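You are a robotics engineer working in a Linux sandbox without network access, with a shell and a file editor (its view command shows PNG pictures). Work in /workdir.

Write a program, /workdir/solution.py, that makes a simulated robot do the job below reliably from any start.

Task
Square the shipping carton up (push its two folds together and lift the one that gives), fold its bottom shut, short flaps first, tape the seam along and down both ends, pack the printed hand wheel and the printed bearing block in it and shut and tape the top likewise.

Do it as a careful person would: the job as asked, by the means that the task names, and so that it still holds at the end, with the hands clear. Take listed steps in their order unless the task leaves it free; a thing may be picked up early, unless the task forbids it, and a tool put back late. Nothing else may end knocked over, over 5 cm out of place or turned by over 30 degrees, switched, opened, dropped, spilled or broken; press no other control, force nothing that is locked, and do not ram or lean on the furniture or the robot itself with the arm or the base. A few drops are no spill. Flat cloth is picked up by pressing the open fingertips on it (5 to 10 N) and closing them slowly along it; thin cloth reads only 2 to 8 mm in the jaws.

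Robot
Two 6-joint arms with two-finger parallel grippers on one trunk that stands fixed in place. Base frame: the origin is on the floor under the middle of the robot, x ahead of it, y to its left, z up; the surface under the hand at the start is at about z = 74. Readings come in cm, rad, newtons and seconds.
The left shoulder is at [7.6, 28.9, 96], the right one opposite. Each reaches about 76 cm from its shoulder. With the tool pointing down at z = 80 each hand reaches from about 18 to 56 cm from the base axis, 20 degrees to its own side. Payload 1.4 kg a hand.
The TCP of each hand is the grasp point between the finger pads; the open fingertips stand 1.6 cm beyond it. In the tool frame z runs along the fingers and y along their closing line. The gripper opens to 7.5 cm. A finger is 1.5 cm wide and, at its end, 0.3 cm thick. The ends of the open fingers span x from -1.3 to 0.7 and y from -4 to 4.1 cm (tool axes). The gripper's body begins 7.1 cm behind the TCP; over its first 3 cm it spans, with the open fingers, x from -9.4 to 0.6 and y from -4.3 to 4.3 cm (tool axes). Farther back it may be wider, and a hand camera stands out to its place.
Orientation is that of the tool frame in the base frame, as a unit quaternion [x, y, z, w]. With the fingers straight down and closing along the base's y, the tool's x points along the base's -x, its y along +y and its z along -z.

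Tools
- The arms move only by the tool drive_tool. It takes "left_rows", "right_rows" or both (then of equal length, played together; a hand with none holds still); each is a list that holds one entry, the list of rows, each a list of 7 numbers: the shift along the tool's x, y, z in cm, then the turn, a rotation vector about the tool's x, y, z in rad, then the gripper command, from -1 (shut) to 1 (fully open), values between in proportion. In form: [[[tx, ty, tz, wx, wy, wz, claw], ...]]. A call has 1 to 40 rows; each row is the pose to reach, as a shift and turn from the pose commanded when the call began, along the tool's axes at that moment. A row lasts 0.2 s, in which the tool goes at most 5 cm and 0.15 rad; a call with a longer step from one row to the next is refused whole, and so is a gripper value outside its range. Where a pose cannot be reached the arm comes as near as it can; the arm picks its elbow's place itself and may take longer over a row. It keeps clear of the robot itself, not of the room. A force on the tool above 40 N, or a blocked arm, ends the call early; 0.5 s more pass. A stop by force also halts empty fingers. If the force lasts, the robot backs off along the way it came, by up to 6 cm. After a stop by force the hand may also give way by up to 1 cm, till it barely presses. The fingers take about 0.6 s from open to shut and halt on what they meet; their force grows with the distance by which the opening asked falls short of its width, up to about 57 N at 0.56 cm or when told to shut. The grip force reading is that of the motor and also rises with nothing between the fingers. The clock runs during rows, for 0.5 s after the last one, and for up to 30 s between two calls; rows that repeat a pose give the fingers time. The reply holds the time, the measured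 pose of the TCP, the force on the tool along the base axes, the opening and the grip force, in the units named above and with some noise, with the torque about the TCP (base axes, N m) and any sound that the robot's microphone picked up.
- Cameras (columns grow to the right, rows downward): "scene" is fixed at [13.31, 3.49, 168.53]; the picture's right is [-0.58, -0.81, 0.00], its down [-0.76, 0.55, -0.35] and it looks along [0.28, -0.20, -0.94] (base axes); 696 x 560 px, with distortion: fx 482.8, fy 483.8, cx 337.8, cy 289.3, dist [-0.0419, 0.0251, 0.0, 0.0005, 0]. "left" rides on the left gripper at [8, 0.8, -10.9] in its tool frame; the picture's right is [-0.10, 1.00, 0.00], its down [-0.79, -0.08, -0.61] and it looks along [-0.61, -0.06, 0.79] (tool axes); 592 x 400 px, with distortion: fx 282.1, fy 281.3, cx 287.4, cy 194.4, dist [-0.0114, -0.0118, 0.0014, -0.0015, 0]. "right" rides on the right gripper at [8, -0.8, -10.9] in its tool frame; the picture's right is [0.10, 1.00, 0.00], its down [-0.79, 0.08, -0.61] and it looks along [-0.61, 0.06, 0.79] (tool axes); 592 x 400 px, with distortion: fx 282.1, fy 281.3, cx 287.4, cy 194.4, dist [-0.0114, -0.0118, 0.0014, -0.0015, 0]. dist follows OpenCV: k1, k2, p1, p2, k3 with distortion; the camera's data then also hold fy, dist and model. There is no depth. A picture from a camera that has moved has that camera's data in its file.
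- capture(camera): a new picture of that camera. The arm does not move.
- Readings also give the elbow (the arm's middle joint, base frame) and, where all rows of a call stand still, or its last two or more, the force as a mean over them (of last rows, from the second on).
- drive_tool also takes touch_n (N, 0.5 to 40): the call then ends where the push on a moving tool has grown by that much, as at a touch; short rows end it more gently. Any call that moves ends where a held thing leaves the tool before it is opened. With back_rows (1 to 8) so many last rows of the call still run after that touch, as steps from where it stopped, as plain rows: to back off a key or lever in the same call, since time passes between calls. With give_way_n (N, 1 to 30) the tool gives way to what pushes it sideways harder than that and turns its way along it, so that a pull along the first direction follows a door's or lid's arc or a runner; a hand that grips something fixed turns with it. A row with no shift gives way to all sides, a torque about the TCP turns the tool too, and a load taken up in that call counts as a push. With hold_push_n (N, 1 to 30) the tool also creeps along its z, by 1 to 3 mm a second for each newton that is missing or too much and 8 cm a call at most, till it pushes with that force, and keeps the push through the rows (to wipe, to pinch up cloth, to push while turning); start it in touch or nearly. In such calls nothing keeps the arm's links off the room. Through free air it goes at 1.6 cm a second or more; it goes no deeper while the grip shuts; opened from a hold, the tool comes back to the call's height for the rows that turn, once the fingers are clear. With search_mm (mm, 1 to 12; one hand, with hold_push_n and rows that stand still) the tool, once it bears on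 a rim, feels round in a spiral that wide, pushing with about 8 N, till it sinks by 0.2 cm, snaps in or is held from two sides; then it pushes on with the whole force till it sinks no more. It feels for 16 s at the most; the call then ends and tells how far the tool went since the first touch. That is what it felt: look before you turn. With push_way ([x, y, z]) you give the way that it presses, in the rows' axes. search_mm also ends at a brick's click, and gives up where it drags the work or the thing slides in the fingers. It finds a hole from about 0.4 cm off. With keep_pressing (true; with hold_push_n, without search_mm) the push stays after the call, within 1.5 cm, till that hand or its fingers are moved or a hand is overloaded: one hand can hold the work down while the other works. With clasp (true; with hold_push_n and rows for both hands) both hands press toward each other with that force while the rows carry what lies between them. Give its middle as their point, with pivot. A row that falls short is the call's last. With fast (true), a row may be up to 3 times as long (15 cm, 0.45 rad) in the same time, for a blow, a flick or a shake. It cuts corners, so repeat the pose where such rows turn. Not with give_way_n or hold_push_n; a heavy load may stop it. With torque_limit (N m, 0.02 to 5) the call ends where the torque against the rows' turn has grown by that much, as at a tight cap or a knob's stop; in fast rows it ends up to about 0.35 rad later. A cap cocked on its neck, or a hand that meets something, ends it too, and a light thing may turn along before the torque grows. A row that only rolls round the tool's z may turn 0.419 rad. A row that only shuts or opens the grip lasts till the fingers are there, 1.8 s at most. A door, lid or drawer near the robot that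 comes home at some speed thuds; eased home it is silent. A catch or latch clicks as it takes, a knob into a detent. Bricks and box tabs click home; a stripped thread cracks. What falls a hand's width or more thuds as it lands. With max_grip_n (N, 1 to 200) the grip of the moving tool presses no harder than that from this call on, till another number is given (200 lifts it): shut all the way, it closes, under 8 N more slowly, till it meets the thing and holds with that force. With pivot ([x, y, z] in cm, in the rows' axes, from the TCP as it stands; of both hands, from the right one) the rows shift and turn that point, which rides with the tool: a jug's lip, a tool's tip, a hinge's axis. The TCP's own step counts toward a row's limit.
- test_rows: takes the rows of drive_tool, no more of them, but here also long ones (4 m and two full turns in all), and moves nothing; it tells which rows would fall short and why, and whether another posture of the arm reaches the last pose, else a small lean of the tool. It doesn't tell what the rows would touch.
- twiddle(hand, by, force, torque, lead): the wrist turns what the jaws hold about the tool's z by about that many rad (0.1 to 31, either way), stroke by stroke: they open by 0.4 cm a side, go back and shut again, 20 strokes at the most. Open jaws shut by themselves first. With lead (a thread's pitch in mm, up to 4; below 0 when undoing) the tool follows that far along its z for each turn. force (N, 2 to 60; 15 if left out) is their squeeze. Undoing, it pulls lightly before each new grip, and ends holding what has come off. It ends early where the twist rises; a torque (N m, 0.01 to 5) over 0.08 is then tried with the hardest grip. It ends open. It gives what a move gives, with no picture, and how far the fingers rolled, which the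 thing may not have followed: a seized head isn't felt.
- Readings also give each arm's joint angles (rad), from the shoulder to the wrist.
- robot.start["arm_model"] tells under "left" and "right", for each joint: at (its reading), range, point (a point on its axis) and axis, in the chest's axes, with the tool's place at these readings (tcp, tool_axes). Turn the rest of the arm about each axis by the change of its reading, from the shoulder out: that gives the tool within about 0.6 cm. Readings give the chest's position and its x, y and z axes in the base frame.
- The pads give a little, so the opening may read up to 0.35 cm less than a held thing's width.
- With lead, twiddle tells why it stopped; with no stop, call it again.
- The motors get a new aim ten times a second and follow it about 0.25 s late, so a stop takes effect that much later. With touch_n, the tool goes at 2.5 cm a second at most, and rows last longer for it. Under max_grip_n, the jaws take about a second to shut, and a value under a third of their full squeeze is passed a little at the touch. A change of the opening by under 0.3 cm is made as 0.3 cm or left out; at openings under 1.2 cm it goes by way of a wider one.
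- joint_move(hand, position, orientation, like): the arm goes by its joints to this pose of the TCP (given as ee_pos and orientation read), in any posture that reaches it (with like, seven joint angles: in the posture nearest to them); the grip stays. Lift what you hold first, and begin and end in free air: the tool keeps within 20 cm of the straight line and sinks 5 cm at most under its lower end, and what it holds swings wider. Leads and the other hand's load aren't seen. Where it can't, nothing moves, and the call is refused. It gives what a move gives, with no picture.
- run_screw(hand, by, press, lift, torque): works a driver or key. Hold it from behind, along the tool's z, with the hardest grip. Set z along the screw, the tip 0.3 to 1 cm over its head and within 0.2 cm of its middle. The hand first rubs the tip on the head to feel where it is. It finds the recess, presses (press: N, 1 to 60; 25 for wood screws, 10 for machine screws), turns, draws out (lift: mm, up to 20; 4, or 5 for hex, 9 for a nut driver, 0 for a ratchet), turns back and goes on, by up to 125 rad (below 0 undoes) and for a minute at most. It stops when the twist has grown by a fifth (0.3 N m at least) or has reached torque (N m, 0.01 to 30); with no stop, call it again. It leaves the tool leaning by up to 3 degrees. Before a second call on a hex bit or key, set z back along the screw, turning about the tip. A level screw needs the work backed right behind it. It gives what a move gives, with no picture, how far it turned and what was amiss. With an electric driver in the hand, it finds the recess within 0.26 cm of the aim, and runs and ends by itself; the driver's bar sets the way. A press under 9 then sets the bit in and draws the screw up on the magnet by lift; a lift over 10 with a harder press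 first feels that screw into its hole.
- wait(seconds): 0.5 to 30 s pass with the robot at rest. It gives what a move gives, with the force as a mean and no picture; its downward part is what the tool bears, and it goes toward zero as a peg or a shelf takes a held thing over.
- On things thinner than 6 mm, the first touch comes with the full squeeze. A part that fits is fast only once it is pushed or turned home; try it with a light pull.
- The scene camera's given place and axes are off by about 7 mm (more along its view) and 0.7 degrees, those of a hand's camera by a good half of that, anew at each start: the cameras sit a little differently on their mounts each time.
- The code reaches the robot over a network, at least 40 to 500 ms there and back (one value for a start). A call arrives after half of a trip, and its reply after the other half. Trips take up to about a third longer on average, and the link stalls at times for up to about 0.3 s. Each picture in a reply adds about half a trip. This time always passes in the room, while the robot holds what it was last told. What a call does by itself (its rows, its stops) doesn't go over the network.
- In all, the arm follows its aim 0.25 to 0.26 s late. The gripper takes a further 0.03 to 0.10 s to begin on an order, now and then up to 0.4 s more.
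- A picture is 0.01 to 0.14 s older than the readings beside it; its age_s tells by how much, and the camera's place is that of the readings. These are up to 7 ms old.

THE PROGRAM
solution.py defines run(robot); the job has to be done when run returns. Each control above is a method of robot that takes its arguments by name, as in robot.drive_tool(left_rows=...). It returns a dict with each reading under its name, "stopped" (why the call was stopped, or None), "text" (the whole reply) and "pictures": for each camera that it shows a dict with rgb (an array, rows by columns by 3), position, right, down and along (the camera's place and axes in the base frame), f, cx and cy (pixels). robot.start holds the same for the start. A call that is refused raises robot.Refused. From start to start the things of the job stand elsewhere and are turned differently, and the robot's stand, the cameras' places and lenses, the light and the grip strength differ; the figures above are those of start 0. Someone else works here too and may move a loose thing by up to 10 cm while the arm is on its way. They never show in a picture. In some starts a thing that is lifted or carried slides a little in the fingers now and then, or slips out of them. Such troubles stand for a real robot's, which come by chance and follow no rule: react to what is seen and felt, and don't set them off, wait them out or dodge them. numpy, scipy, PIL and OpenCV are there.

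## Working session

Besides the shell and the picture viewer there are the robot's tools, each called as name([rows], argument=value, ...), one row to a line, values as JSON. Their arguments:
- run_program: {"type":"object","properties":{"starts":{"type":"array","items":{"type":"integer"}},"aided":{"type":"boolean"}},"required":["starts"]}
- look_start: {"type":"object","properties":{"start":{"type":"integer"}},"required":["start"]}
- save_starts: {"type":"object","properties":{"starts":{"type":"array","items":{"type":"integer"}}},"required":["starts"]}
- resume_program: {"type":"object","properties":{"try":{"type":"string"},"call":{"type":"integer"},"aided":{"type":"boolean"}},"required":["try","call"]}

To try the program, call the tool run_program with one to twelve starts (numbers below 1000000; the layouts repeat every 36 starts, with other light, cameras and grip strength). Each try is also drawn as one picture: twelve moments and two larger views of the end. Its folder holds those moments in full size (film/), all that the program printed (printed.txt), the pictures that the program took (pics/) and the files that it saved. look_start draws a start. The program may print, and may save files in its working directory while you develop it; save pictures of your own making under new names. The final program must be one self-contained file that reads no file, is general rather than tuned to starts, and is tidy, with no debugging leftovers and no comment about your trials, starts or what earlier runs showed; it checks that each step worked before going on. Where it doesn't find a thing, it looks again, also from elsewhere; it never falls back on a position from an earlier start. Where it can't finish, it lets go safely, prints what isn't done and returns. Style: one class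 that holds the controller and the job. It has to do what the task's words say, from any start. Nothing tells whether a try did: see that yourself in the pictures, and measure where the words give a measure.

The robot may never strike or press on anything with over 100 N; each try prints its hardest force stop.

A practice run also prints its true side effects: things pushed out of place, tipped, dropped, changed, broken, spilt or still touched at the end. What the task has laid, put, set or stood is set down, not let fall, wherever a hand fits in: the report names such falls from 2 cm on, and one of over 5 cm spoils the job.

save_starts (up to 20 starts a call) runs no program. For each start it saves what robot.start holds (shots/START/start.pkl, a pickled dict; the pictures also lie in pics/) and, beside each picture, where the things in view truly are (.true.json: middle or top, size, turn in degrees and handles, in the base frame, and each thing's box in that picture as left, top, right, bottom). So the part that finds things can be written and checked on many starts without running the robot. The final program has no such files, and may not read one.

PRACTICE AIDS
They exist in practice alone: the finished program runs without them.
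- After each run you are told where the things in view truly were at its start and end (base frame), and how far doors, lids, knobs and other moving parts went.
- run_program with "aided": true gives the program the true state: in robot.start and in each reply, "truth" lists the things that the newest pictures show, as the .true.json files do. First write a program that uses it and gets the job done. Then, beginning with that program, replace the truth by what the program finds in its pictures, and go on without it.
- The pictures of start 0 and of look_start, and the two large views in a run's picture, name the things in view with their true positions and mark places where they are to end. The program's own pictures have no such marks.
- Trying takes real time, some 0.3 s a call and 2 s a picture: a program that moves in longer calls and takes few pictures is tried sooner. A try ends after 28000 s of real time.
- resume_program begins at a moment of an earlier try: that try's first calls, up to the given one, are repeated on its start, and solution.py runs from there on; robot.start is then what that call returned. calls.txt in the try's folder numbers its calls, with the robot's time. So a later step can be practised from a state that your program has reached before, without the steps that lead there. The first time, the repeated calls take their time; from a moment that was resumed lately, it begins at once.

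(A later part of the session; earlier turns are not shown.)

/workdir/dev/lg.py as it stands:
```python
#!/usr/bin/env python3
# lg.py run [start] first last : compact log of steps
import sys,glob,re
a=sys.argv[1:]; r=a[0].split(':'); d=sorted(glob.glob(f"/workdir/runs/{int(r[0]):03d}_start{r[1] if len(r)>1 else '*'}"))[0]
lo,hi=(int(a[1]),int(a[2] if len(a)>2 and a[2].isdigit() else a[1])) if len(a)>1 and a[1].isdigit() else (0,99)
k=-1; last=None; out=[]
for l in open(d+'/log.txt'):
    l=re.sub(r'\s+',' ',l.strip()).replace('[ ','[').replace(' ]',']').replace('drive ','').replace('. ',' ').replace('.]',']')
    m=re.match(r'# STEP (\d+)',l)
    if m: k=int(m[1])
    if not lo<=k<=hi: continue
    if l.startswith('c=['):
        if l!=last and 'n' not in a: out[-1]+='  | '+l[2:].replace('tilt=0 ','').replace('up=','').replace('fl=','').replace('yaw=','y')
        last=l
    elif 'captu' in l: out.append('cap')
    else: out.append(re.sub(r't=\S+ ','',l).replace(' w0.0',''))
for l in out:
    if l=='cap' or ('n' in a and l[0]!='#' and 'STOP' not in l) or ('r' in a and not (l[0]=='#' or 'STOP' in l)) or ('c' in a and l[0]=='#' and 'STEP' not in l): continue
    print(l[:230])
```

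```bash
cd /workdir; f(){ python3 dev/lg.py $1 $2 $3 | grep -E "STEP|SEEN|^cap " | sed 's/ call.*//; s/# SEEN.*tilsh/  seen sh/; s/cap .*sh=/  true sh=/; s/mis\([0-9.]*\).*/\1/' | tr '\n' ' ' | sed 's/# STEP/\n/g' | cut -c1-190; echo; }; f 100:108 15 21; f 100:197 6 10; f 100:195 4 10;  python3 dev/lg.py 100:195 9 9 | cut -c1-175 | sed -n '2,30p' | sed 's/ w1[.0-9]*//g' | awk 'NR%2==1'
```

```text
 15 turn the carton for its short top flaps   seen sh=91 fl=90 90 90 90|1 -5 3 1 0.05 
 16 fold the short top flaps   seen sh=90 fl=90 90 90 90|0 -7 2 88 0.06 
 17 turn the carton for its short top flaps   seen sh=91 fl=90 90 90 90|0 -5 3 88 0.07 
 18 spread the long top flaps   seen sh=91 fl=90 90 90 90|-7 -19 2 89 0.09 
 19 turn the carton for its short top flaps   seen sh=91 fl=90 90 90 90|-6 -13 3 88 0.08 
 20 fold the short top flaps   seen sh=90 fl=90 90 90 90|-7 -8 4 95 0.07 
 21 turn the carton for its short top flaps   seen sh=90 fl=90 90 90 90|-6 -11 4 93 0.08 


 6 square the carton   seen sh=89 fl=0 54 2 53|0 0 0 0 0.04 
 7 fold the short bottom flaps   seen sh=90 fl=1 95 2 92|0 0 0 0 0.04 
 8 turn the carton for its long bottom flaps   seen sh=90 fl=-0 96 7 0|0 0 0 0 0.02 
 9 turn the carton for its short bottom flaps   seen sh=88 fl=-2 97 2 10|0 0 0 0 0.04 
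 10 spread the long bottom flaps   seen sh=88 fl=-2 95 -1 11|0 0 0 0 0.03 


 4 stand the carton up   seen sh=57 fl=0 6 1 -2|0 0 0 0 0.03 
 5 turn the carton to square it   seen sh=57 fl=0 5 1 -2|0 0 0 0 0.03 
 6 square the carton   seen sh=92 fl=-1 43 0 55|0 0 0 0 0.03 
 7 fold the short bottom flaps   seen sh=89 fl=1 98 -1 94|0 0 0 0 0.04 
 8 turn the carton for its long bottom flaps   seen sh=90 fl=-2 99 6 94|0 0 0 0 0.03 
 9 fold the long bottom flaps   seen sh=90 fl=60 99 7 94|0 0 0 0 0.03 
 10 turn the carton for its long bottom flaps   seen sh=90 fl=61 99 7 90|0 0 0 0 0.03 

[166] l20 [47.4 2.4 94.9] F[-4 1 -1.8] r20 [38.5 -18.1 97.9] F[-1.1 -0.3 0.6]  | [42.8 -6.2 86.4] -t y155 sh=87 -0 94 -1 92|1 -1 1 0
[169] l3 [46.2 -0.2 95.5] F[-1.8 6.2 -0.4] r3 [40.3 -13.4 97.9] F[-1.2 -5.7 2.6]  | [42.3 -7.2 86.4] -t y155 sh=87 22 94 4 92|1 -1 0 0
[171] l19 [45.8 -0.9 98.3] F[5.8 3.4 1.9] r19 [40 -14.6 94.9] F[-2.1 -5 1.1]  | [42.3 -7.1 86.5] -t y155 tilt=1 sh=87 22 94 11 92|1 -1 1 0
[173] l3 [44.7 -2 96.2] F[3.3 7.6 2.8] r3 [39.8 -15.2 94.8] F[-2.5 -5.3 1.1]  | [41.5 -8.3 86.4] -t y158 sh=87 30 94 14 92|4 -1 1 0
[175] l3 [44.4 -2.5 94.1] F[7.3 8.7 2.6] r3 [39.6 -15.6 94.4] F[-4.4 -6.8 5.9]  | [41.1 -9.3 86.4] -t y158 sh=87 40 94 8 92|8 -1 -0 0
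[177] l2 [43.9 -3.5 93.9] F[1.4 11.9 -0.4] r2 [39.9 -15.3 93.9] F[-4.9 -8.7 3.8]  | [40.9 -10.3 86.4] -t y158 sh=87 62 94 6 92|9 -1 -0 0
[179] l2 [45.9 -0.1 92.1] F[-3.1 0.9 -1.7] r2 [40.3 -13.4 98.3] F[0 -0.3 0.6]
[181] l3 [46.4 0.6 91.8] F[-2 0.8 0] r3 [41 -11.8 95.6] F[1.3 0.2 3.7]  | [40.5 -10.7 86.4] -t y158 sh=87 45 94 1 92|1 -1 0 0
[183] l3 [43.9 -2.3 91.5] F[-0.2 1.3 2.8] r3 [40.7 -12.1 91.9] F[-2.1 -0.9 5]  | [40.8 -10.3 86.4] -t y156 sh=87 90 94 2 92|3 -1 1 0
[185] l11 [46.9 1.3 98.7] F[-5 1.2 -2.1] r11 [38.9 -16.6 98.5] F[0.4 0.7 -1.4]  | [40.8 -10.4 86.4] -t y156 sh=87 53 94 1 92|2 -1 1 0
# SEEN c=[41.1 -11.8 86.6] up=-t yaw=156 tilsh=90 fl=60 99 7 94|0 0 0 0 mis0.03 ERR [0.3 -1.5] 0 sh2 wheel[0.3 -1.4]
```

```bash
cd /workdir && wc -l src/*.py dev/*.py && cat src/1_geo.py
```

```text
   260 src/1_geo.py
   268 src/1z_vision.py
   243 src/2_ctrl.py
   204 src/3_see.py
   562 src/4_steps.py
   326 src/5_tape.py
   260 dev/base.py
    14 dev/build.py
    14 dev/cp.py
    32 dev/data.py
   132 dev/devx.py
   162 dev/devx_old.py
    26 dev/dry.py
    92 dev/dry2.py
     8 dev/e1.py
    13 dev/e10.py
    22 dev/e11.py
    25 dev/e12.py
    23 dev/e13.py
    15 dev/e14.py
    30 dev/e15.py
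    22 dev/e16.py
    33 dev/e17.py
    13 dev/e18.py
    32 dev/e19.py
    23 dev/e2.py
    27 dev/e20.py
    16 dev/e21.py
     9 dev/e2b.py
    17 dev/e2c.py
    18 dev/e2d.py
    21 dev/e3.py
    14 dev/e3b.py
    21 dev/e3c.py
    13 dev/e4.py
    22 dev/e5.py
    18 dev/e6.py
    16 dev/e7.py
    16 dev/e8.py
    15 dev/e9.py
     8 dev/ed.py
    23 dev/edges.py
     5 dev/env.py
     9 dev/film.py
    18 dev/last.py
    21 dev/lay.py
    19 dev/lg.py
    17 dev/mk.py
    11 dev/mont.py
   443 dev/old_steps_lean.py
    29 dev/s1.py
    20 dev/s2.py
    21 dev/s3.py
     9 dev/s4.py
    27 dev/tc.py
    29 dev/tc2.py
    14 dev/top.py
    20 dev/ts.py
    27 dev/x1.py
    17 dev/x2.py
    10 dev/x3.py
  3894 total
"""Squares up a flat shipping carton, shuts and tapes its bottom, packs two printed parts and shuts and tapes the top.

Lengths are in cm, forces in N, angles in degrees (joint angles in rad). A pose is (position, axes) in the base frame.
"""
import re
from collections import Counter, namedtuple
from itertools import chain, product

import cv2
import numpy as np
from scipy.optimize import minimize
from scipy.spatial.transform import Rotation as Rot


def V(*numbers):
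    return np.array(numbers, float)


def unit(v):
    return np.asarray(v, float) / np.linalg.norm(v, axis=-1, keepdims=True)


def sin(angle):
    return np.sin(np.radians(angle))


def cos(angle):
    return np.cos(np.radians(angle))


def wrap(angle, period=360):
    return (angle + period / 2) % period - period / 2


def heading(angle):
    return V(cos(angle), sin(angle), 0)


def azimuth(v):
    return np.degrees(np.arctan2(v[1], v[0]))


def spin(axis, rad):
    """Rotation matrices about a coordinate axis, one for each angle."""
    i, j = (axis + 1) % 3, (axis + 2) % 3
    R = np.zeros(np.shape(rad) + (3, 3))
    R[..., axis, axis] = 1
    R[..., i, i] = R[..., j, j] = np.cos(rad)
    R[..., j, i] = np.sin(rad)
    R[..., i, j] = -R[..., j, i]
    return R


def Rx(angle):
    return spin(0, np.radians(angle))


def Ry(angle):
    return spin(1, np.radians(angle))


def Rz(angle):
    return spin(2, np.radians(angle))


def frame(z, x):
    """Axes with this z, and with an x as near to the given one as can be."""
    z = unit(z)
    x = unit(x - z * (z @ x))
    return np.column_stack([x, np.cross(z, x), z])


def leaning(toward, tilt):
    """Fingers that point down and lean toward a level direction, with the camera under them."""
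    return frame(toward * sin(tilt) - Z * cos(tilt), -toward)


def between(a, b, share):
    turn = Rot.from_matrix(a[1].T @ b[1]).as_rotvec()
    return a[0] + share * (b[0] - a[0]), a[1] @ Rot.from_rotvec(share * turn).as_matrix()


def apart(a, b):
    """Distance and angle (rad) between two poses."""
    return np.linalg.norm(a[0] - b[0]), np.arccos(np.clip((np.trace(a[1].T @ b[1]) - 1) / 2, -1, 1))


def box_distance(points, box):
    centre, R, half = box
    d = np.abs((points - centre) @ R) - half
    return np.linalg.norm(np.maximum(d, 0), axis=-1) + np.minimum(d.max(-1), 0)


X, Y, Z = np.eye(3)
DOWN = leaning(X, 0)
TABLE = 74.0

# The arms. The left one is the mirror image of the right one.
HANDS = ("left", "right")
SIDE = {"left": 1.0, "right": -1.0}
OTHER = {"left": "right", "right": "left"}
SHOULDER = V(6, -30, 96)
LOW = V(-2.583, -1.536, 0.035, -1.536, 0.035, -2.059)
HIGH = V(3.019, 2.059, 3.054, 1.536, 3.107, 2.059)
STIFFNESS = V(296, 320, 320, 8.8, 8.8, 8.8)  # N m per rad, from the command to the true joint
FLEX = 0.25  # give that the readings don't show, as a share of that which they show
TIP, LENS = V(0, 0, 1.6), V(8, 0, -10.9)
FINGER_END = V(*product((-0.4, 0.6), (-0.15, 0.15), [1.3]), *product((-2, 0.8), (-1.1, 1.1), [-1.5]))
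TRUNK = (V(2, 0, 60), np.eye(3), V(15, 45, 29))
POST, POST_RADIUS = V(-6.4, 0), 5.5
# Balls (x, y, z, radius) that cover the upper arm, the forearm, the wrist, the hand and a shut finger.
BALLS = [np.array(balls, float) for balls in (
    [(0, 0, 7, 5), (0, 0, 13, 4.5), (0, 0, 19, 4.5), (0, 0, 26.4, 5.5)],
    [(4, 0, 5, 5), (10, 0, 6, 4), (15, 0, 6, 3.8), (20, 0, 6, 3.8), (24.5, 0, 6, 4.5)],
    [(3.7, 0, 3, 4.2), (7.4, 0, 0, 3.8), (7.4, 0, 6, 3.8)],
    [(-4.4, 0, -13.5, 3.4), (-4.4, 0, -10.3, 3.2), (-8.2, 0, -9, 2), (-1.5, 2.4, -7.5, 2.3), (-1.5, -2.4, -7.5, 2.3),
     (-4.5, 2.6, -7.5, 2.2), (-4.5, -2.6, -7.5, 2.2), (-7.4, 2.4, -7.2, 2.3), (-7.4, -2.4, -7.2, 2.3),
     (0.5, 0, -12.3, 1.5), (3, 0, -12.3, 1.5), (5.5, 0, -12.3, 1.5), (8.4, -0.8, -12.2, 2.2)],
    [(0, 0.2, 0.9, 0.8), (-0.4, 0.4, -0.7, 1.2), (-1.2, 0.7, -2.6, 1.7), (-1.2, 1.1, -5, 1.8), (-3.4, 1.1, -4.4, 1.8),
     (-6.6, 1.1, -5.9, 1.8)])]
RADII = np.concatenate([balls[:, 3] for balls in BALLS + BALLS[-1:]])


def links(hand, q):
    """Frames of upper arm, forearm, wrist and tool for joint angles of shape (..., 6)."""
    q = np.moveaxis(np.asarray(q, float), -1, 0)
    R0 = spin(2, q[0])
    p1, R1 = SHOULDER + R0 @ V(2, 0, 0), R0 @ spin(1, q[1])
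    p2, R2 = p1 + R1 @ V(0, 0, 26.4), R1 @ spin(1, q[2] - np.pi / 2)
    p3, R3 = p2 + R2 @ V(24.5, 0, 6), R2 @ spin(1, q[3])
    R4 = R3 @ spin(2, np.pi / 2 - q[4]) @ spin(0, q[5]) @ Ry(90)
    p4 = p3 + R3 @ V(7.4, 0, 0) + R4 @ V(4.4, 0, 16.63)
    mirror = V(1, -SIDE[hand], 1)
    return [(p * mirror, R * np.outer(mirror, mirror)) for p, R in ((p1, R1), (p2, R2), (p3, R3), (p4, R4))]


def forward(hand, q):
    return links(hand, q)[-1]


def inverse(hand, pose):
    """Joint angles for a pose, and the room (rad) that is left to their limits: below 0 it is out of reach."""
    mirror = V(1, -SIDE[hand], 1)
    p, R = pose[0] * mirror, pose[1] * np.outer(mirror, mirror)
    wrist = p - R @ V(4.4, 0, 16.63) - SHOULDER
    q1 = np.arctan2(wrist[1], wrist[0])
    A = spin(2, -q1) @ R
    yaw = np.arcsin(np.clip(A[1, 2], -1, 1))
    pitch = (np.arctan2(-A[2, 2], A[0, 2]) + np.pi / 2) % (2 * np.pi) - np.pi / 2
    B = (spin(1, pitch) @ spin(2, yaw)).T @ A
    out, up = np.hypot(*wrist[:2]) - 2 - 7.4 * np.cos(pitch), wrist[2] + 7.4 * np.sin(pitch)
    upper, fore, span = 26.4, np.hypot(24.5, 6), np.hypot(out, up)
    bend = np.arccos(np.clip((span ** 2 - upper ** 2 - fore ** 2) / (2 * upper * fore), -1, 1))
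    q2 = np.arctan2(out, up) - np.arctan2(fore * np.sin(bend), upper + fore * np.cos(bend))
    q3 = bend + np.arctan2(6, 24.5)
    q = V(q1, q2, q3, pitch - q2 - q3 + np.pi / 2, np.pi / 2 - yaw, np.arctan2(B[2, 1], B[1, 1]))
    return q, min((q - LOW).min(), (HIGH - q).min(), (upper + fore - span) / 10)


def within_reach(hand, pose):
    """The pose, or a near one if it lies a little beyond the joints' limits."""
    q, room = inverse(hand, pose)
    if room < -0.12:
        raise Trouble("a pose is out of reach")
    return pose if room > 0.005 else forward(hand, np.clip(q, LOW + 0.005, HIGH - 0.005))


def pushing(hand, pose, *loads):
    """The command under which the soft arm rests at this pose and exerts the loads: (point in tool axes, force)."""
    q = inverse(hand, pose)[0]
    p, R = forward(hand, q + 1e-5 * np.vstack([np.zeros(6), np.eye(6)]))
    for point, force in loads:
        moved = p + R @ point
        q = q + (moved[1:] - moved[0]) @ force * 1e3 / STIFFNESS
    return forward(hand, q)


def touching(hand, place, R, force=(0, 0, 0), tip=TIP):
    """The command that puts the fingertips at a place, pushing with a force."""
    pose = (place - R @ tip, R)
    return pushing(hand, pose, (tip, force)) if np.any(force) and inverse(hand, pose)[1] > -0.1 else pose


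def arm_balls(hand, q, width, load=None):
    """Middles and radii of the balls that cover an arm and its load (balls in tool axes)."""
    mirror = V(1, -SIDE[hand], 1)
    finger = BALLS[4][:, :3] + V(0, width / 2, 0)
    tool = [BALLS[3][:, :3] * mirror, finger, finger * V(1, -1, 1)] + ([] if load is None else [load[:, :3]])
    local = [balls[:, :3] * mirror for balls in BALLS[:3]] + [np.vstack(tool)]
    middles = [p[..., None, :] + points @ np.swapaxes(R, -1, -2) for (p, R), points in zip(links(hand, q), local)]
    return np.concatenate(middles, -2), RADII if load is None else np.r_[RADII, load[:, 3]]


# The carton. Its axes run along the long walls, across them and from bottom to top. Shear is the angle between
# the walls; flaps are the angles (90 is shut) at the bottom and at the top, each long, short, long and short.
Carton = namedtuple("Carton", "centre axes shear flaps")
LONG, SHORT, WALL, FLAP, BOARD = 10.68, 7.68, 4.8, 7.6, 0.35
CREASE = (19, 26)  # N cm that bend a short flap and a long one
LYING = np.column_stack([Y, Z, X])
BOTTOM_UP = np.column_stack([X, -Y, -Z])


def panels(carton):
    """Corners of the four walls and the eight flaps."""
    across = V(-cos(carton.shear), sin(carton.shear), 0)
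    posts = [LONG * a * X + SHORT * b * across for a, b in ((-1, -1), (1, -1), (1, 1), (-1, 1))]
    a, b = np.array(posts), np.roll(posts, -1, 0)
    along, half = np.array([X, across, -X, -across]), (WALL - V(0, 0.4, 0, 0.4))[:, None] * Z
    quads = [[a - half, b - half, b + half, a + half]]
    for end, angles in zip((-1, 1), carton.flaps[..., None]):
        c, d = a + 0.3 * along + end * half, b - 0.3 * along + end * half
        out = FLAP * (cos(angles) * end * Z + sin(angles) * along[:, [1, 0, 2]] * V(-1, 1, 0))
        quads.append([c, d, d + out, c + out])
    return carton.centre + np.swapaxes(quads, 1, 2).reshape(12, 4, 3) @ carton.axes.T


def resting(place, axes, shear, flaps):
    """A carton that rests on the table. The flaps may be given in pairs: bottom short and long, top short and long."""
    flaps = np.array(flaps, float).reshape(2, -1)
    carton = Carton(V(place[0], place[1], 0), axes, shear, flaps if flaps.size == 8 else flaps[:, [1, 0, 1, 0]])
    return carton._replace(centre=carton.centre + Z * (TABLE + BOARD / 2 - panels(carton)[..., 2].min()))


def standing(carton):
    return abs(carton.axes[2, 2]) > 0.5


def carton_box(carton):
    local = (panels(carton).reshape(-1, 3) - carton.centre) @ carton.axes
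    low, high = local.min(0) - BOARD / 2, local.max(0) + BOARD / 2
    return carton.centre + carton.axes @ (low + high) / 2, carton.axes, (high - low) / 2


# Loose things lie at a middle and a yaw. The gun's axes run to its nose, to the left of that and up as it lies.
Thing = namedtuple("Thing", "centre yaw")
PARTS = ("block", "wheel")
SIZE = {"block": V(7.2, 2.8, 3.4), "wheel": V(5.1, 5.1, 3.0), "gun": V(30.7, 12.5, 5.8)}
GUN_BALLS = np.array([(3.6, 0.75, 0, 6), (-13, -1.85, 0, 3), (-9, -1.85, 0, 3), (-4.5, -1.85, 0, 3),
                      (10.3, -2.5, 0, 3), (13.6, -4, 1.4, 2.2), (13.6, -4, -1.4, 2.2)])
GUN_GRIP = V(-6.5, -1.85, -0.5)
GUN_HOLD = Ry(-10) @ DOWN @ Rz(180)  # the tool's axes in the gun's while taping
GUN_WEIGHT, GUN_MIDDLE = 4.3, V(1.5, 0, 0)
ROLLER, ROLLER_RADIUS = V(14.15, -5.05, 0), 1.2
REACH = LONG + 2.2  # from the carton's middle to the roller on an end wall
# The roller's outermost places (along, beside and over the seam) and the gun's pitch there.
FAR_WAY = ((7.5, -14, -3, 86), (15, 0, -3, 88), (13, 0, -5.2, 88), (13.5, 0, 3, 86), (7.6, 0, 1.2, 82))
NEAR_WAY = ((-7.7, 0, 1.2, 48), (-14.5, 0, -1, 36), (-13, 0, -5.2, 36))
ASIDE = (0, 0.8, -0.8, 1.5, -1.5)  # where to try beside the seam if the tape doesn't take


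def thing_balls(name, thing):
    balls = {"gun": GUN_BALLS, "wheel": np.array([(0, 0, -0.5, 2.8)]),
             "block": np.array([(-2, 0, -0.5, 2.1), (0, 0, 0, 2), (2, 0, -0.5, 2.1)])}[name]
    return np.column_stack([thing.centre + balls[:, :3] @ Rz(thing.yaw).T, balls[:, 3]])


class Trouble(Exception):
    """A step did not go as it should."""
```

```bash
cd /workdir && cat src/2_ctrl.py
```

```text
class Job:
    def __init__(self, robot):
        self.robot, self.now = robot, robot.start
        self.aim = {hand: self.reading(hand) for hand in HANDS}
        self.width, self.adrift = {hand: 7.5 for hand in HANDS}, set()
        self.load = {hand: None for hand in HANDS}  # balls that cover what a hand holds
        self.put_down = {}  # for each hand that holds a thing, how to be rid of it
        self.random = np.random.default_rng(0)
        self.heard, self.trouble = "", "none"
        self.eye, self.lens_error = V(*robot.start["pictures"]["scene"]["position"]), np.zeros(4)
        self.overhead = unit(self.eye - V(43, -8, TABLE))[2] > 0.4  # else only the hands' cameras are of use
        self.edge, self.side = 20.0, 30.0  # the table's near and left edges
        self.leaflet = Thing(V(57, 8, TABLE), 0)  # the middle of its foot
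        self.carton, self.seen = None, None  # as it should lie, and as it was last seen
        self.things, self.gun_home, self.stands = {}, None, {}
        self.packed, self.taped, self.rolled = set(), 0, False  # rolled: taped, but not yet seen to be
        self.tries, self.jammed = Counter(), False
        self.crease_height = 0.8  # of the flat carton's fold, for the fingertips
        self.trim, self.offset = np.zeros(3), np.zeros(3)  # of the roller: command against reading, reading against truth

    # ---------------------------------------------------------------- controller

    def reading(self, hand):
        return V(*self.now[hand + "_ee_pos"]), Rot.from_quat(self.now[hand + "_orientation"]).as_matrix()

    def joints(self, hand):
        """Joint angles, with the give that the motors don't read."""
        read, told = inverse(hand, self.reading(hand))[0], inverse(hand, self.aim[hand])[0]
        return read + FLEX * np.clip(read - told, -0.3, 0.3)

    def pose(self, hand):
        return forward(hand, self.joints(hand))

    def tip(self, hand):
        p, R = self.pose(hand)
        return p + R @ TIP

    def play(self, rows, **options):
        """Drives the hands through rows of (pose, opening)."""
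        rows = {hand: [(within_reach(hand, pose), width) for pose, width in row] for hand, row in rows.items()}
        self.heard = ""
        for first in range(0, max(map(len, rows.values())), 40):
            batch = {hand: rows[hand][first:first + 40] for hand in rows}
            call = {}
            for hand in batch:
                p0, R0 = self.aim[hand]
                call[hand + "_rows"] = [[
                    [*map(float, R0.T @ (p - p0)), *map(float, Rot.from_matrix(R0.T @ R).as_rotvec()),
                     float(np.clip(width / 3.75 - 1, -1, 1))] for (p, R), width in batch[hand]]]
            self.now = self.robot.drive_tool(**call, **options)
            self.heard += "".join(line for line in self.now["text"].split("\n") if "heard" in line)
            stop = self.now["stopped"]
            for hand in batch:
                self.aim[hand], self.width[hand] = batch[hand][-1]
                if hand + " hand out of reach" in self.now["text"]:
                    self.adrift.add(hand)
                    if max(apart(self.reading(hand), self.aim[hand]) / V(4.5, 0.45)) > 1:
                        stop = stop or "the " + hand + " arm was held back"
            if stop:
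                self.aim.update({hand: self.reading(hand) for hand in batch})
                loosed = re.search(r"row (\d+) \((\w+) hand\): the held thing left", stop)
                if not loosed or self.load[loosed[2]] is not None or self.width[loosed[2]] < 1:
                    raise Trouble(stop)
                done = first + int(loosed[1]) - 1  # open fingers have only left what they pushed
                self.follow({hand: [(*row[done][0], row[done][1])] for hand, row in rows.items()}, hold=0)
                return self.play({hand: row[done:] for hand, row in rows.items()}, **options)

    def settle(self, hand):
        """Rows count from the last command, which is not known after one fell short: this sets it anew."""
        p, R = self.aim[hand]
        self.now = self.robot.joint_move(hand=hand, position=p.tolist(), orientation=Rot.from_matrix(R).as_quat().tolist(),
                                         like=list(self.now[hand + "_joint angles"]))
        self.adrift.remove(hand)

    def follow(self, ways, speed=2.0, turn=0.11, hold=1, **options):
        """Moves the hands in step along straight lines. A way is a list of poses, each with an opening or without."""
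        last = {hand: (*self.aim[hand], self.width[hand]) for hand in ways}
        rows = {hand: [] for hand in ways}
        for stops in zip(*ways.values()):
            goal = {hand: (*stop, last[hand][2])[:3] for hand, stop in zip(ways, stops)}
            count = max(1, *[int(np.ceil(max(apart(last[hand], goal[hand]) / V(speed, turn)))) for hand in ways])
            for hand, share in product(ways, np.arange(1, count + 1) / count):
                width = last[hand][2] + share * (goal[hand][2] - last[hand][2])
                rows[hand].append((between(last[hand], goal[hand], share), width))
            last = goal
        self.play({hand: row + row[-1:] * hold for hand, row in rows.items()}, **options)

    def touch(self, hand, goal, lead=1.0):
        """Moves a hand toward a goal in short steps. Tells whether it met something after the lead, in which the
        joints' friction builds up."""
        start = self.aim[hand]
        way, length = unit(goal[0] - start[0]), np.linalg.norm(goal[0] - start[0])
        free = None
        for gone in np.arange(lead, length + 0.2, 0.35):
            self.follow({hand: [between(start, goal, gone / length)]}, speed=0.5, hold=2)
            push = -V(*self.now[hand + "_wrist_force"]) @ way
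            free = min(push, 4) if free is None else free
            if push > max(free, 0) + 3.2:
                return True
        return False

    def shifted(self, hand, shift):
        return self.aim[hand][0] + shift, self.aim[hand][1]

    def grip(self, width, *hands, force=200):
        self.play({hand: [(self.aim[hand], width)] * 5 for hand in hands}, max_grip_n=force)
        return min(self.now[hand + "_width"] for hand in hands)

    def wait(self, seconds):
        self.now = self.robot.wait(seconds=seconds)

    # ---------------------------------------------------------------- free moves

    def foot(self, y):
        """How far out the table is free in front of the leaflet."""
        x, middle, _ = self.leaflet.centre
        return x - 1 - sin(self.leaflet.yaw) * np.clip(y - middle, -21, 21)

    def clearance(self, hand, q, width=None, without=(), other=None):
        """Room between an arm at these joint angles and everything else; other is the other arm's joint angles."""
        middles, radii = arm_balls(hand, q, self.width[hand] if width is None else width, self.load[hand])
        x, y, z = np.moveaxis(middles, -1, 0)
        room = [np.where(x > self.edge - radii, z - TABLE, 99),
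                np.max([(self.foot(y) - x) * cos(LEAN) + (z - TABLE) * sin(LEAN), z - 101, y - self.leaflet.centre[1] - 22], 0),
                np.where(np.arange(len(radii)) < 4, 99, box_distance(middles, TRUNK)),
                np.linalg.norm(middles[..., :2] - POST, axis=-1) - POST_RADIUS]
        if self.carton and "carton" not in without:
            room.append(box_distance(middles, carton_box(self.carton)))
        balls = [thing_balls(name, thing) for name, thing in self.things.items() if name not in without]
        for ball in balls:
            room.append((np.linalg.norm(middles[..., None, :] - ball[:, :3], axis=-1) - ball[:, 3]).min(-1))
        if "arm" not in without:
            second = OTHER[hand]
            there, sizes = arm_balls(second, self.joints(second) if other is None else other, self.width[second],
                                     self.load[second])
            room.append((np.linalg.norm(middles[..., None, :] - there[..., None, :, :], axis=-1) - sizes).min(-1) - 1)
        body = np.linalg.norm(middles[..., None, 12:, :] - middles[..., :6, None, :], axis=-1) - radii[:6, None]
        stretch = (middles[..., 10, 0] - 6) * np.cos(q[..., 0]) - (SIDE[hand] * middles[..., 10, 1] - 30) * np.sin(q[..., 0])
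        return np.min([(np.min(room, 0) - radii).min(-1), (body - radii[12:]).min((-1, -2)) + 1.5, stretch - 8], 0)

    def route(self, hand, start, goal, other):
        """Joint angles from start to goal, closely spaced: a straight line, bowed so that it keeps clear of everything."""
        ends = self.clearance(hand, np.array([start, goal]), other=other) - 0.2

        def path(bows, step):
            share = np.linspace(0, 1, int(np.abs(goal - start).max() / step) + 8)[:, None]
            return start + share * (goal - start) + np.sin(np.pi * share * V(1, 2)) @ np.reshape(bows, (-1, 2, 6))

        def lack(q, margin, growth):
            need = np.min([room + growth * np.abs(q - end).max(-1) for room, end in zip(ends, (start, goal))], 0)
            beyond = np.maximum(LOW + 0.01 - q, q - HIGH + 0.01).max(-1)
            return np.maximum(np.minimum(need, margin) - self.clearance(hand, q, other=other), 0) + 30 * np.maximum(beyond, 0)

        def cost(bows):
            q = path(bows, 0.12)
            middles = arm_balls(hand, q, self.width[hand], self.load[hand])[0][..., 12:, :]
            length = np.linalg.norm(np.diff(middles, axis=1), axis=-1).sum(1).mean(-1)
            return length + 0.5 * middles[..., -1, 2].max(1) + 8 * (lack(q, 3, 15) ** 2).sum(1)

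        def slope(bows):
            costs = cost(bows + np.vstack([np.zeros(12), 0.005 * np.eye(12)]))
            return costs[0], (costs[1:] - costs[0]) / 0.005
        if lack(path(np.zeros(12), 0.04), 3, 15).max() < 0.3:
            return path(np.zeros(12), 0.04)[0]
        for spread, margin in ((0, 2), (0.2, 2), (0.35, 1.2), (0.5, 1.2), (0.35, 0.3), (0.7, 0.3), (0.7, 0)):
            tries = self.random.normal(0, spread, (60 if spread else 1, 12)) * np.repeat((1, 0.4), 6)
            bows = minimize(slope, tries[np.argmin(cost(tries))], jac=True, method="L-BFGS-B", options={"maxfun": 25}).x
            if lack(path(bows, 0.04), margin, 3 * margin).max() < 0.3:
                return np.clip(path(bows, 0.04)[0], LOW, HIGH)
        raise Trouble("there is no free way for the " + hand + " arm")

    def travel(self, goals, speed=4.0):
        """Takes the hands through free air to their goals: poses, each with an opening or without."""
        if any(inverse(hand, goal)[1] < 0 for hand, goal in goals.items()):
            raise Trouble("a pose is out of reach")
        at = {hand: np.clip(inverse(hand, self.aim[hand])[0], LOW + 0.01, HIGH - 0.01) for hand in HANDS}
        ends = {hand: inverse(hand, goal)[0] for hand, goal in goals.items()}
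        order = sorted(goals, key=lambda hand: -min(3, self.clearance(hand, ends[hand], other=at[OTHER[hand]])))
        rows, steps = {}, {}
        for hand in order:
            q = self.route(hand, at[hand], ends[hand], at[OTHER[hand]])
            at[hand] = ends[hand]
            poses = list(zip(*forward(hand, q)))
            effort = np.cumsum([0] + [max(apart(a, b) / V(speed, speed / 32)) + 1e-9 for a, b in zip(poses, poses[1:])])
            marks = np.linspace(0, effort[-1], int(effort[-1]) + 2)[1:]
            steps[hand] = np.column_stack([np.interp(marks, effort, joint) for joint in q.T])
        count = max(map(len, steps.values()))
        padded = {hand: np.vstack([q] + [q[-1:]] * (count - len(q))) for hand, q in steps.items()}
        together = len(goals) == 2 and self.clearance("left", padded["left"], other=padded["right"]).min() >= min(
            2, self.clearance("left", padded["left"][[0, -1]], other=padded["right"][[0, -1]]).min() - 0.3)
        for hand in order:
            rows[hand] = [(pose, self.width[hand]) for pose in zip(*forward(hand, (padded if together else steps)[hand]))]
            rows[hand] += [(rows[hand][-1][0], (*goals[hand], self.width[hand])[2])]
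        for group in [order] if together else [[hand] for hand in order]:
            self.play({hand: rows[hand] for hand in group})
        for hand in sorted(self.adrift & set(goals)):
            self.settle(hand)

    def ease(self, hand, poses, width=None, without=("carton", "arm")):
        """How well an arm gets to these poses: at 1 it has room to spare, under 0 it can't."""
        solved = [inverse(hand, pose) for pose in poses]
        reach = min(room for _, room in solved) / 0.15
        if reach < 0:
            return reach - 1
        return min(reach, (self.clearance(hand, np.array([q for q, _ in solved]), width, without).min() + 0.8) / 0.8, 1)

    def best_pair(self, options, width):
        """Of several ways for each hand, the two that the arms can best go at the same time."""
        rated = [[(self.ease(hand, way, width), way, arm_balls(hand, [inverse(hand, pose)[0] for pose in way], width)[0][:, :16])
                  for way in options[hand]] for hand in HANDS]

        def merit(pair):
            (ease, _, left), (other_ease, _, right) = pair
            room = (np.linalg.norm(left[:, :, None] - right[:, None], axis=-1) - RADII[:16, None] - RADII[:16]).min()
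            return 2 * min(ease, other_ease, room / 2 - 0.5) + 0.1 * (ease + other_ease)
        return {hand: way for hand, (_, way, _) in zip(HANDS, max(product(*rated), key=merit))}

    def give_room(self, hand):
        """Takes the other arm out of this one's way."""
        other = OTHER[hand]
        if SIDE[other] * self.aim[other][0][1] < 35:
            self.travel({other: (V(30, 48 * SIDE[other], 97), Rz(35 * SIDE[other]) @ DOWN)})

    def withdraw(self, hand):
        """Draws a hand straight back from what it touches. Fingers leave the way they point, or upward."""
        p, R = self.reading(hand)
        self.aim[hand] = p, R
        if self.clearance(hand, self.joints(hand), without=("arm",)) > 3:
            return
        if self.load[hand] is None and self.now[hand + "_grasp_force"] > 5 and self.now[hand + "_width"] > 0.1:
            self.grip(4, hand)
        ways = [unit(up * Z - R[:, 2]) for up in (0, 0.5, 1, 3)]
        if self.load[hand] is not None and len(self.load[hand]) > 1:
            ways = [Z] + [unit(heading(angle) + up * Z) for angle in range(0, 360, 45) for up in (0.2, 1)]
        options = []
        for way, length in product(ways, (4, 8, 12, 17)):
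            solved = [inverse(hand, (p + share * length * way, R)) for share in (0.3, 0.6, 1)]
            if min(reach for _, reach in solved) > 0:
                room = np.minimum(self.clearance(hand, np.array([q for q, _ in solved])), 3.5)
                options.append((room @ (0.1, 0.1, 1) - length / 30, (p + length * way, R)))
        if options:
            self.follow({hand: [max(options, key=lambda option: option[0])[1]]}, speed=1.2)
```

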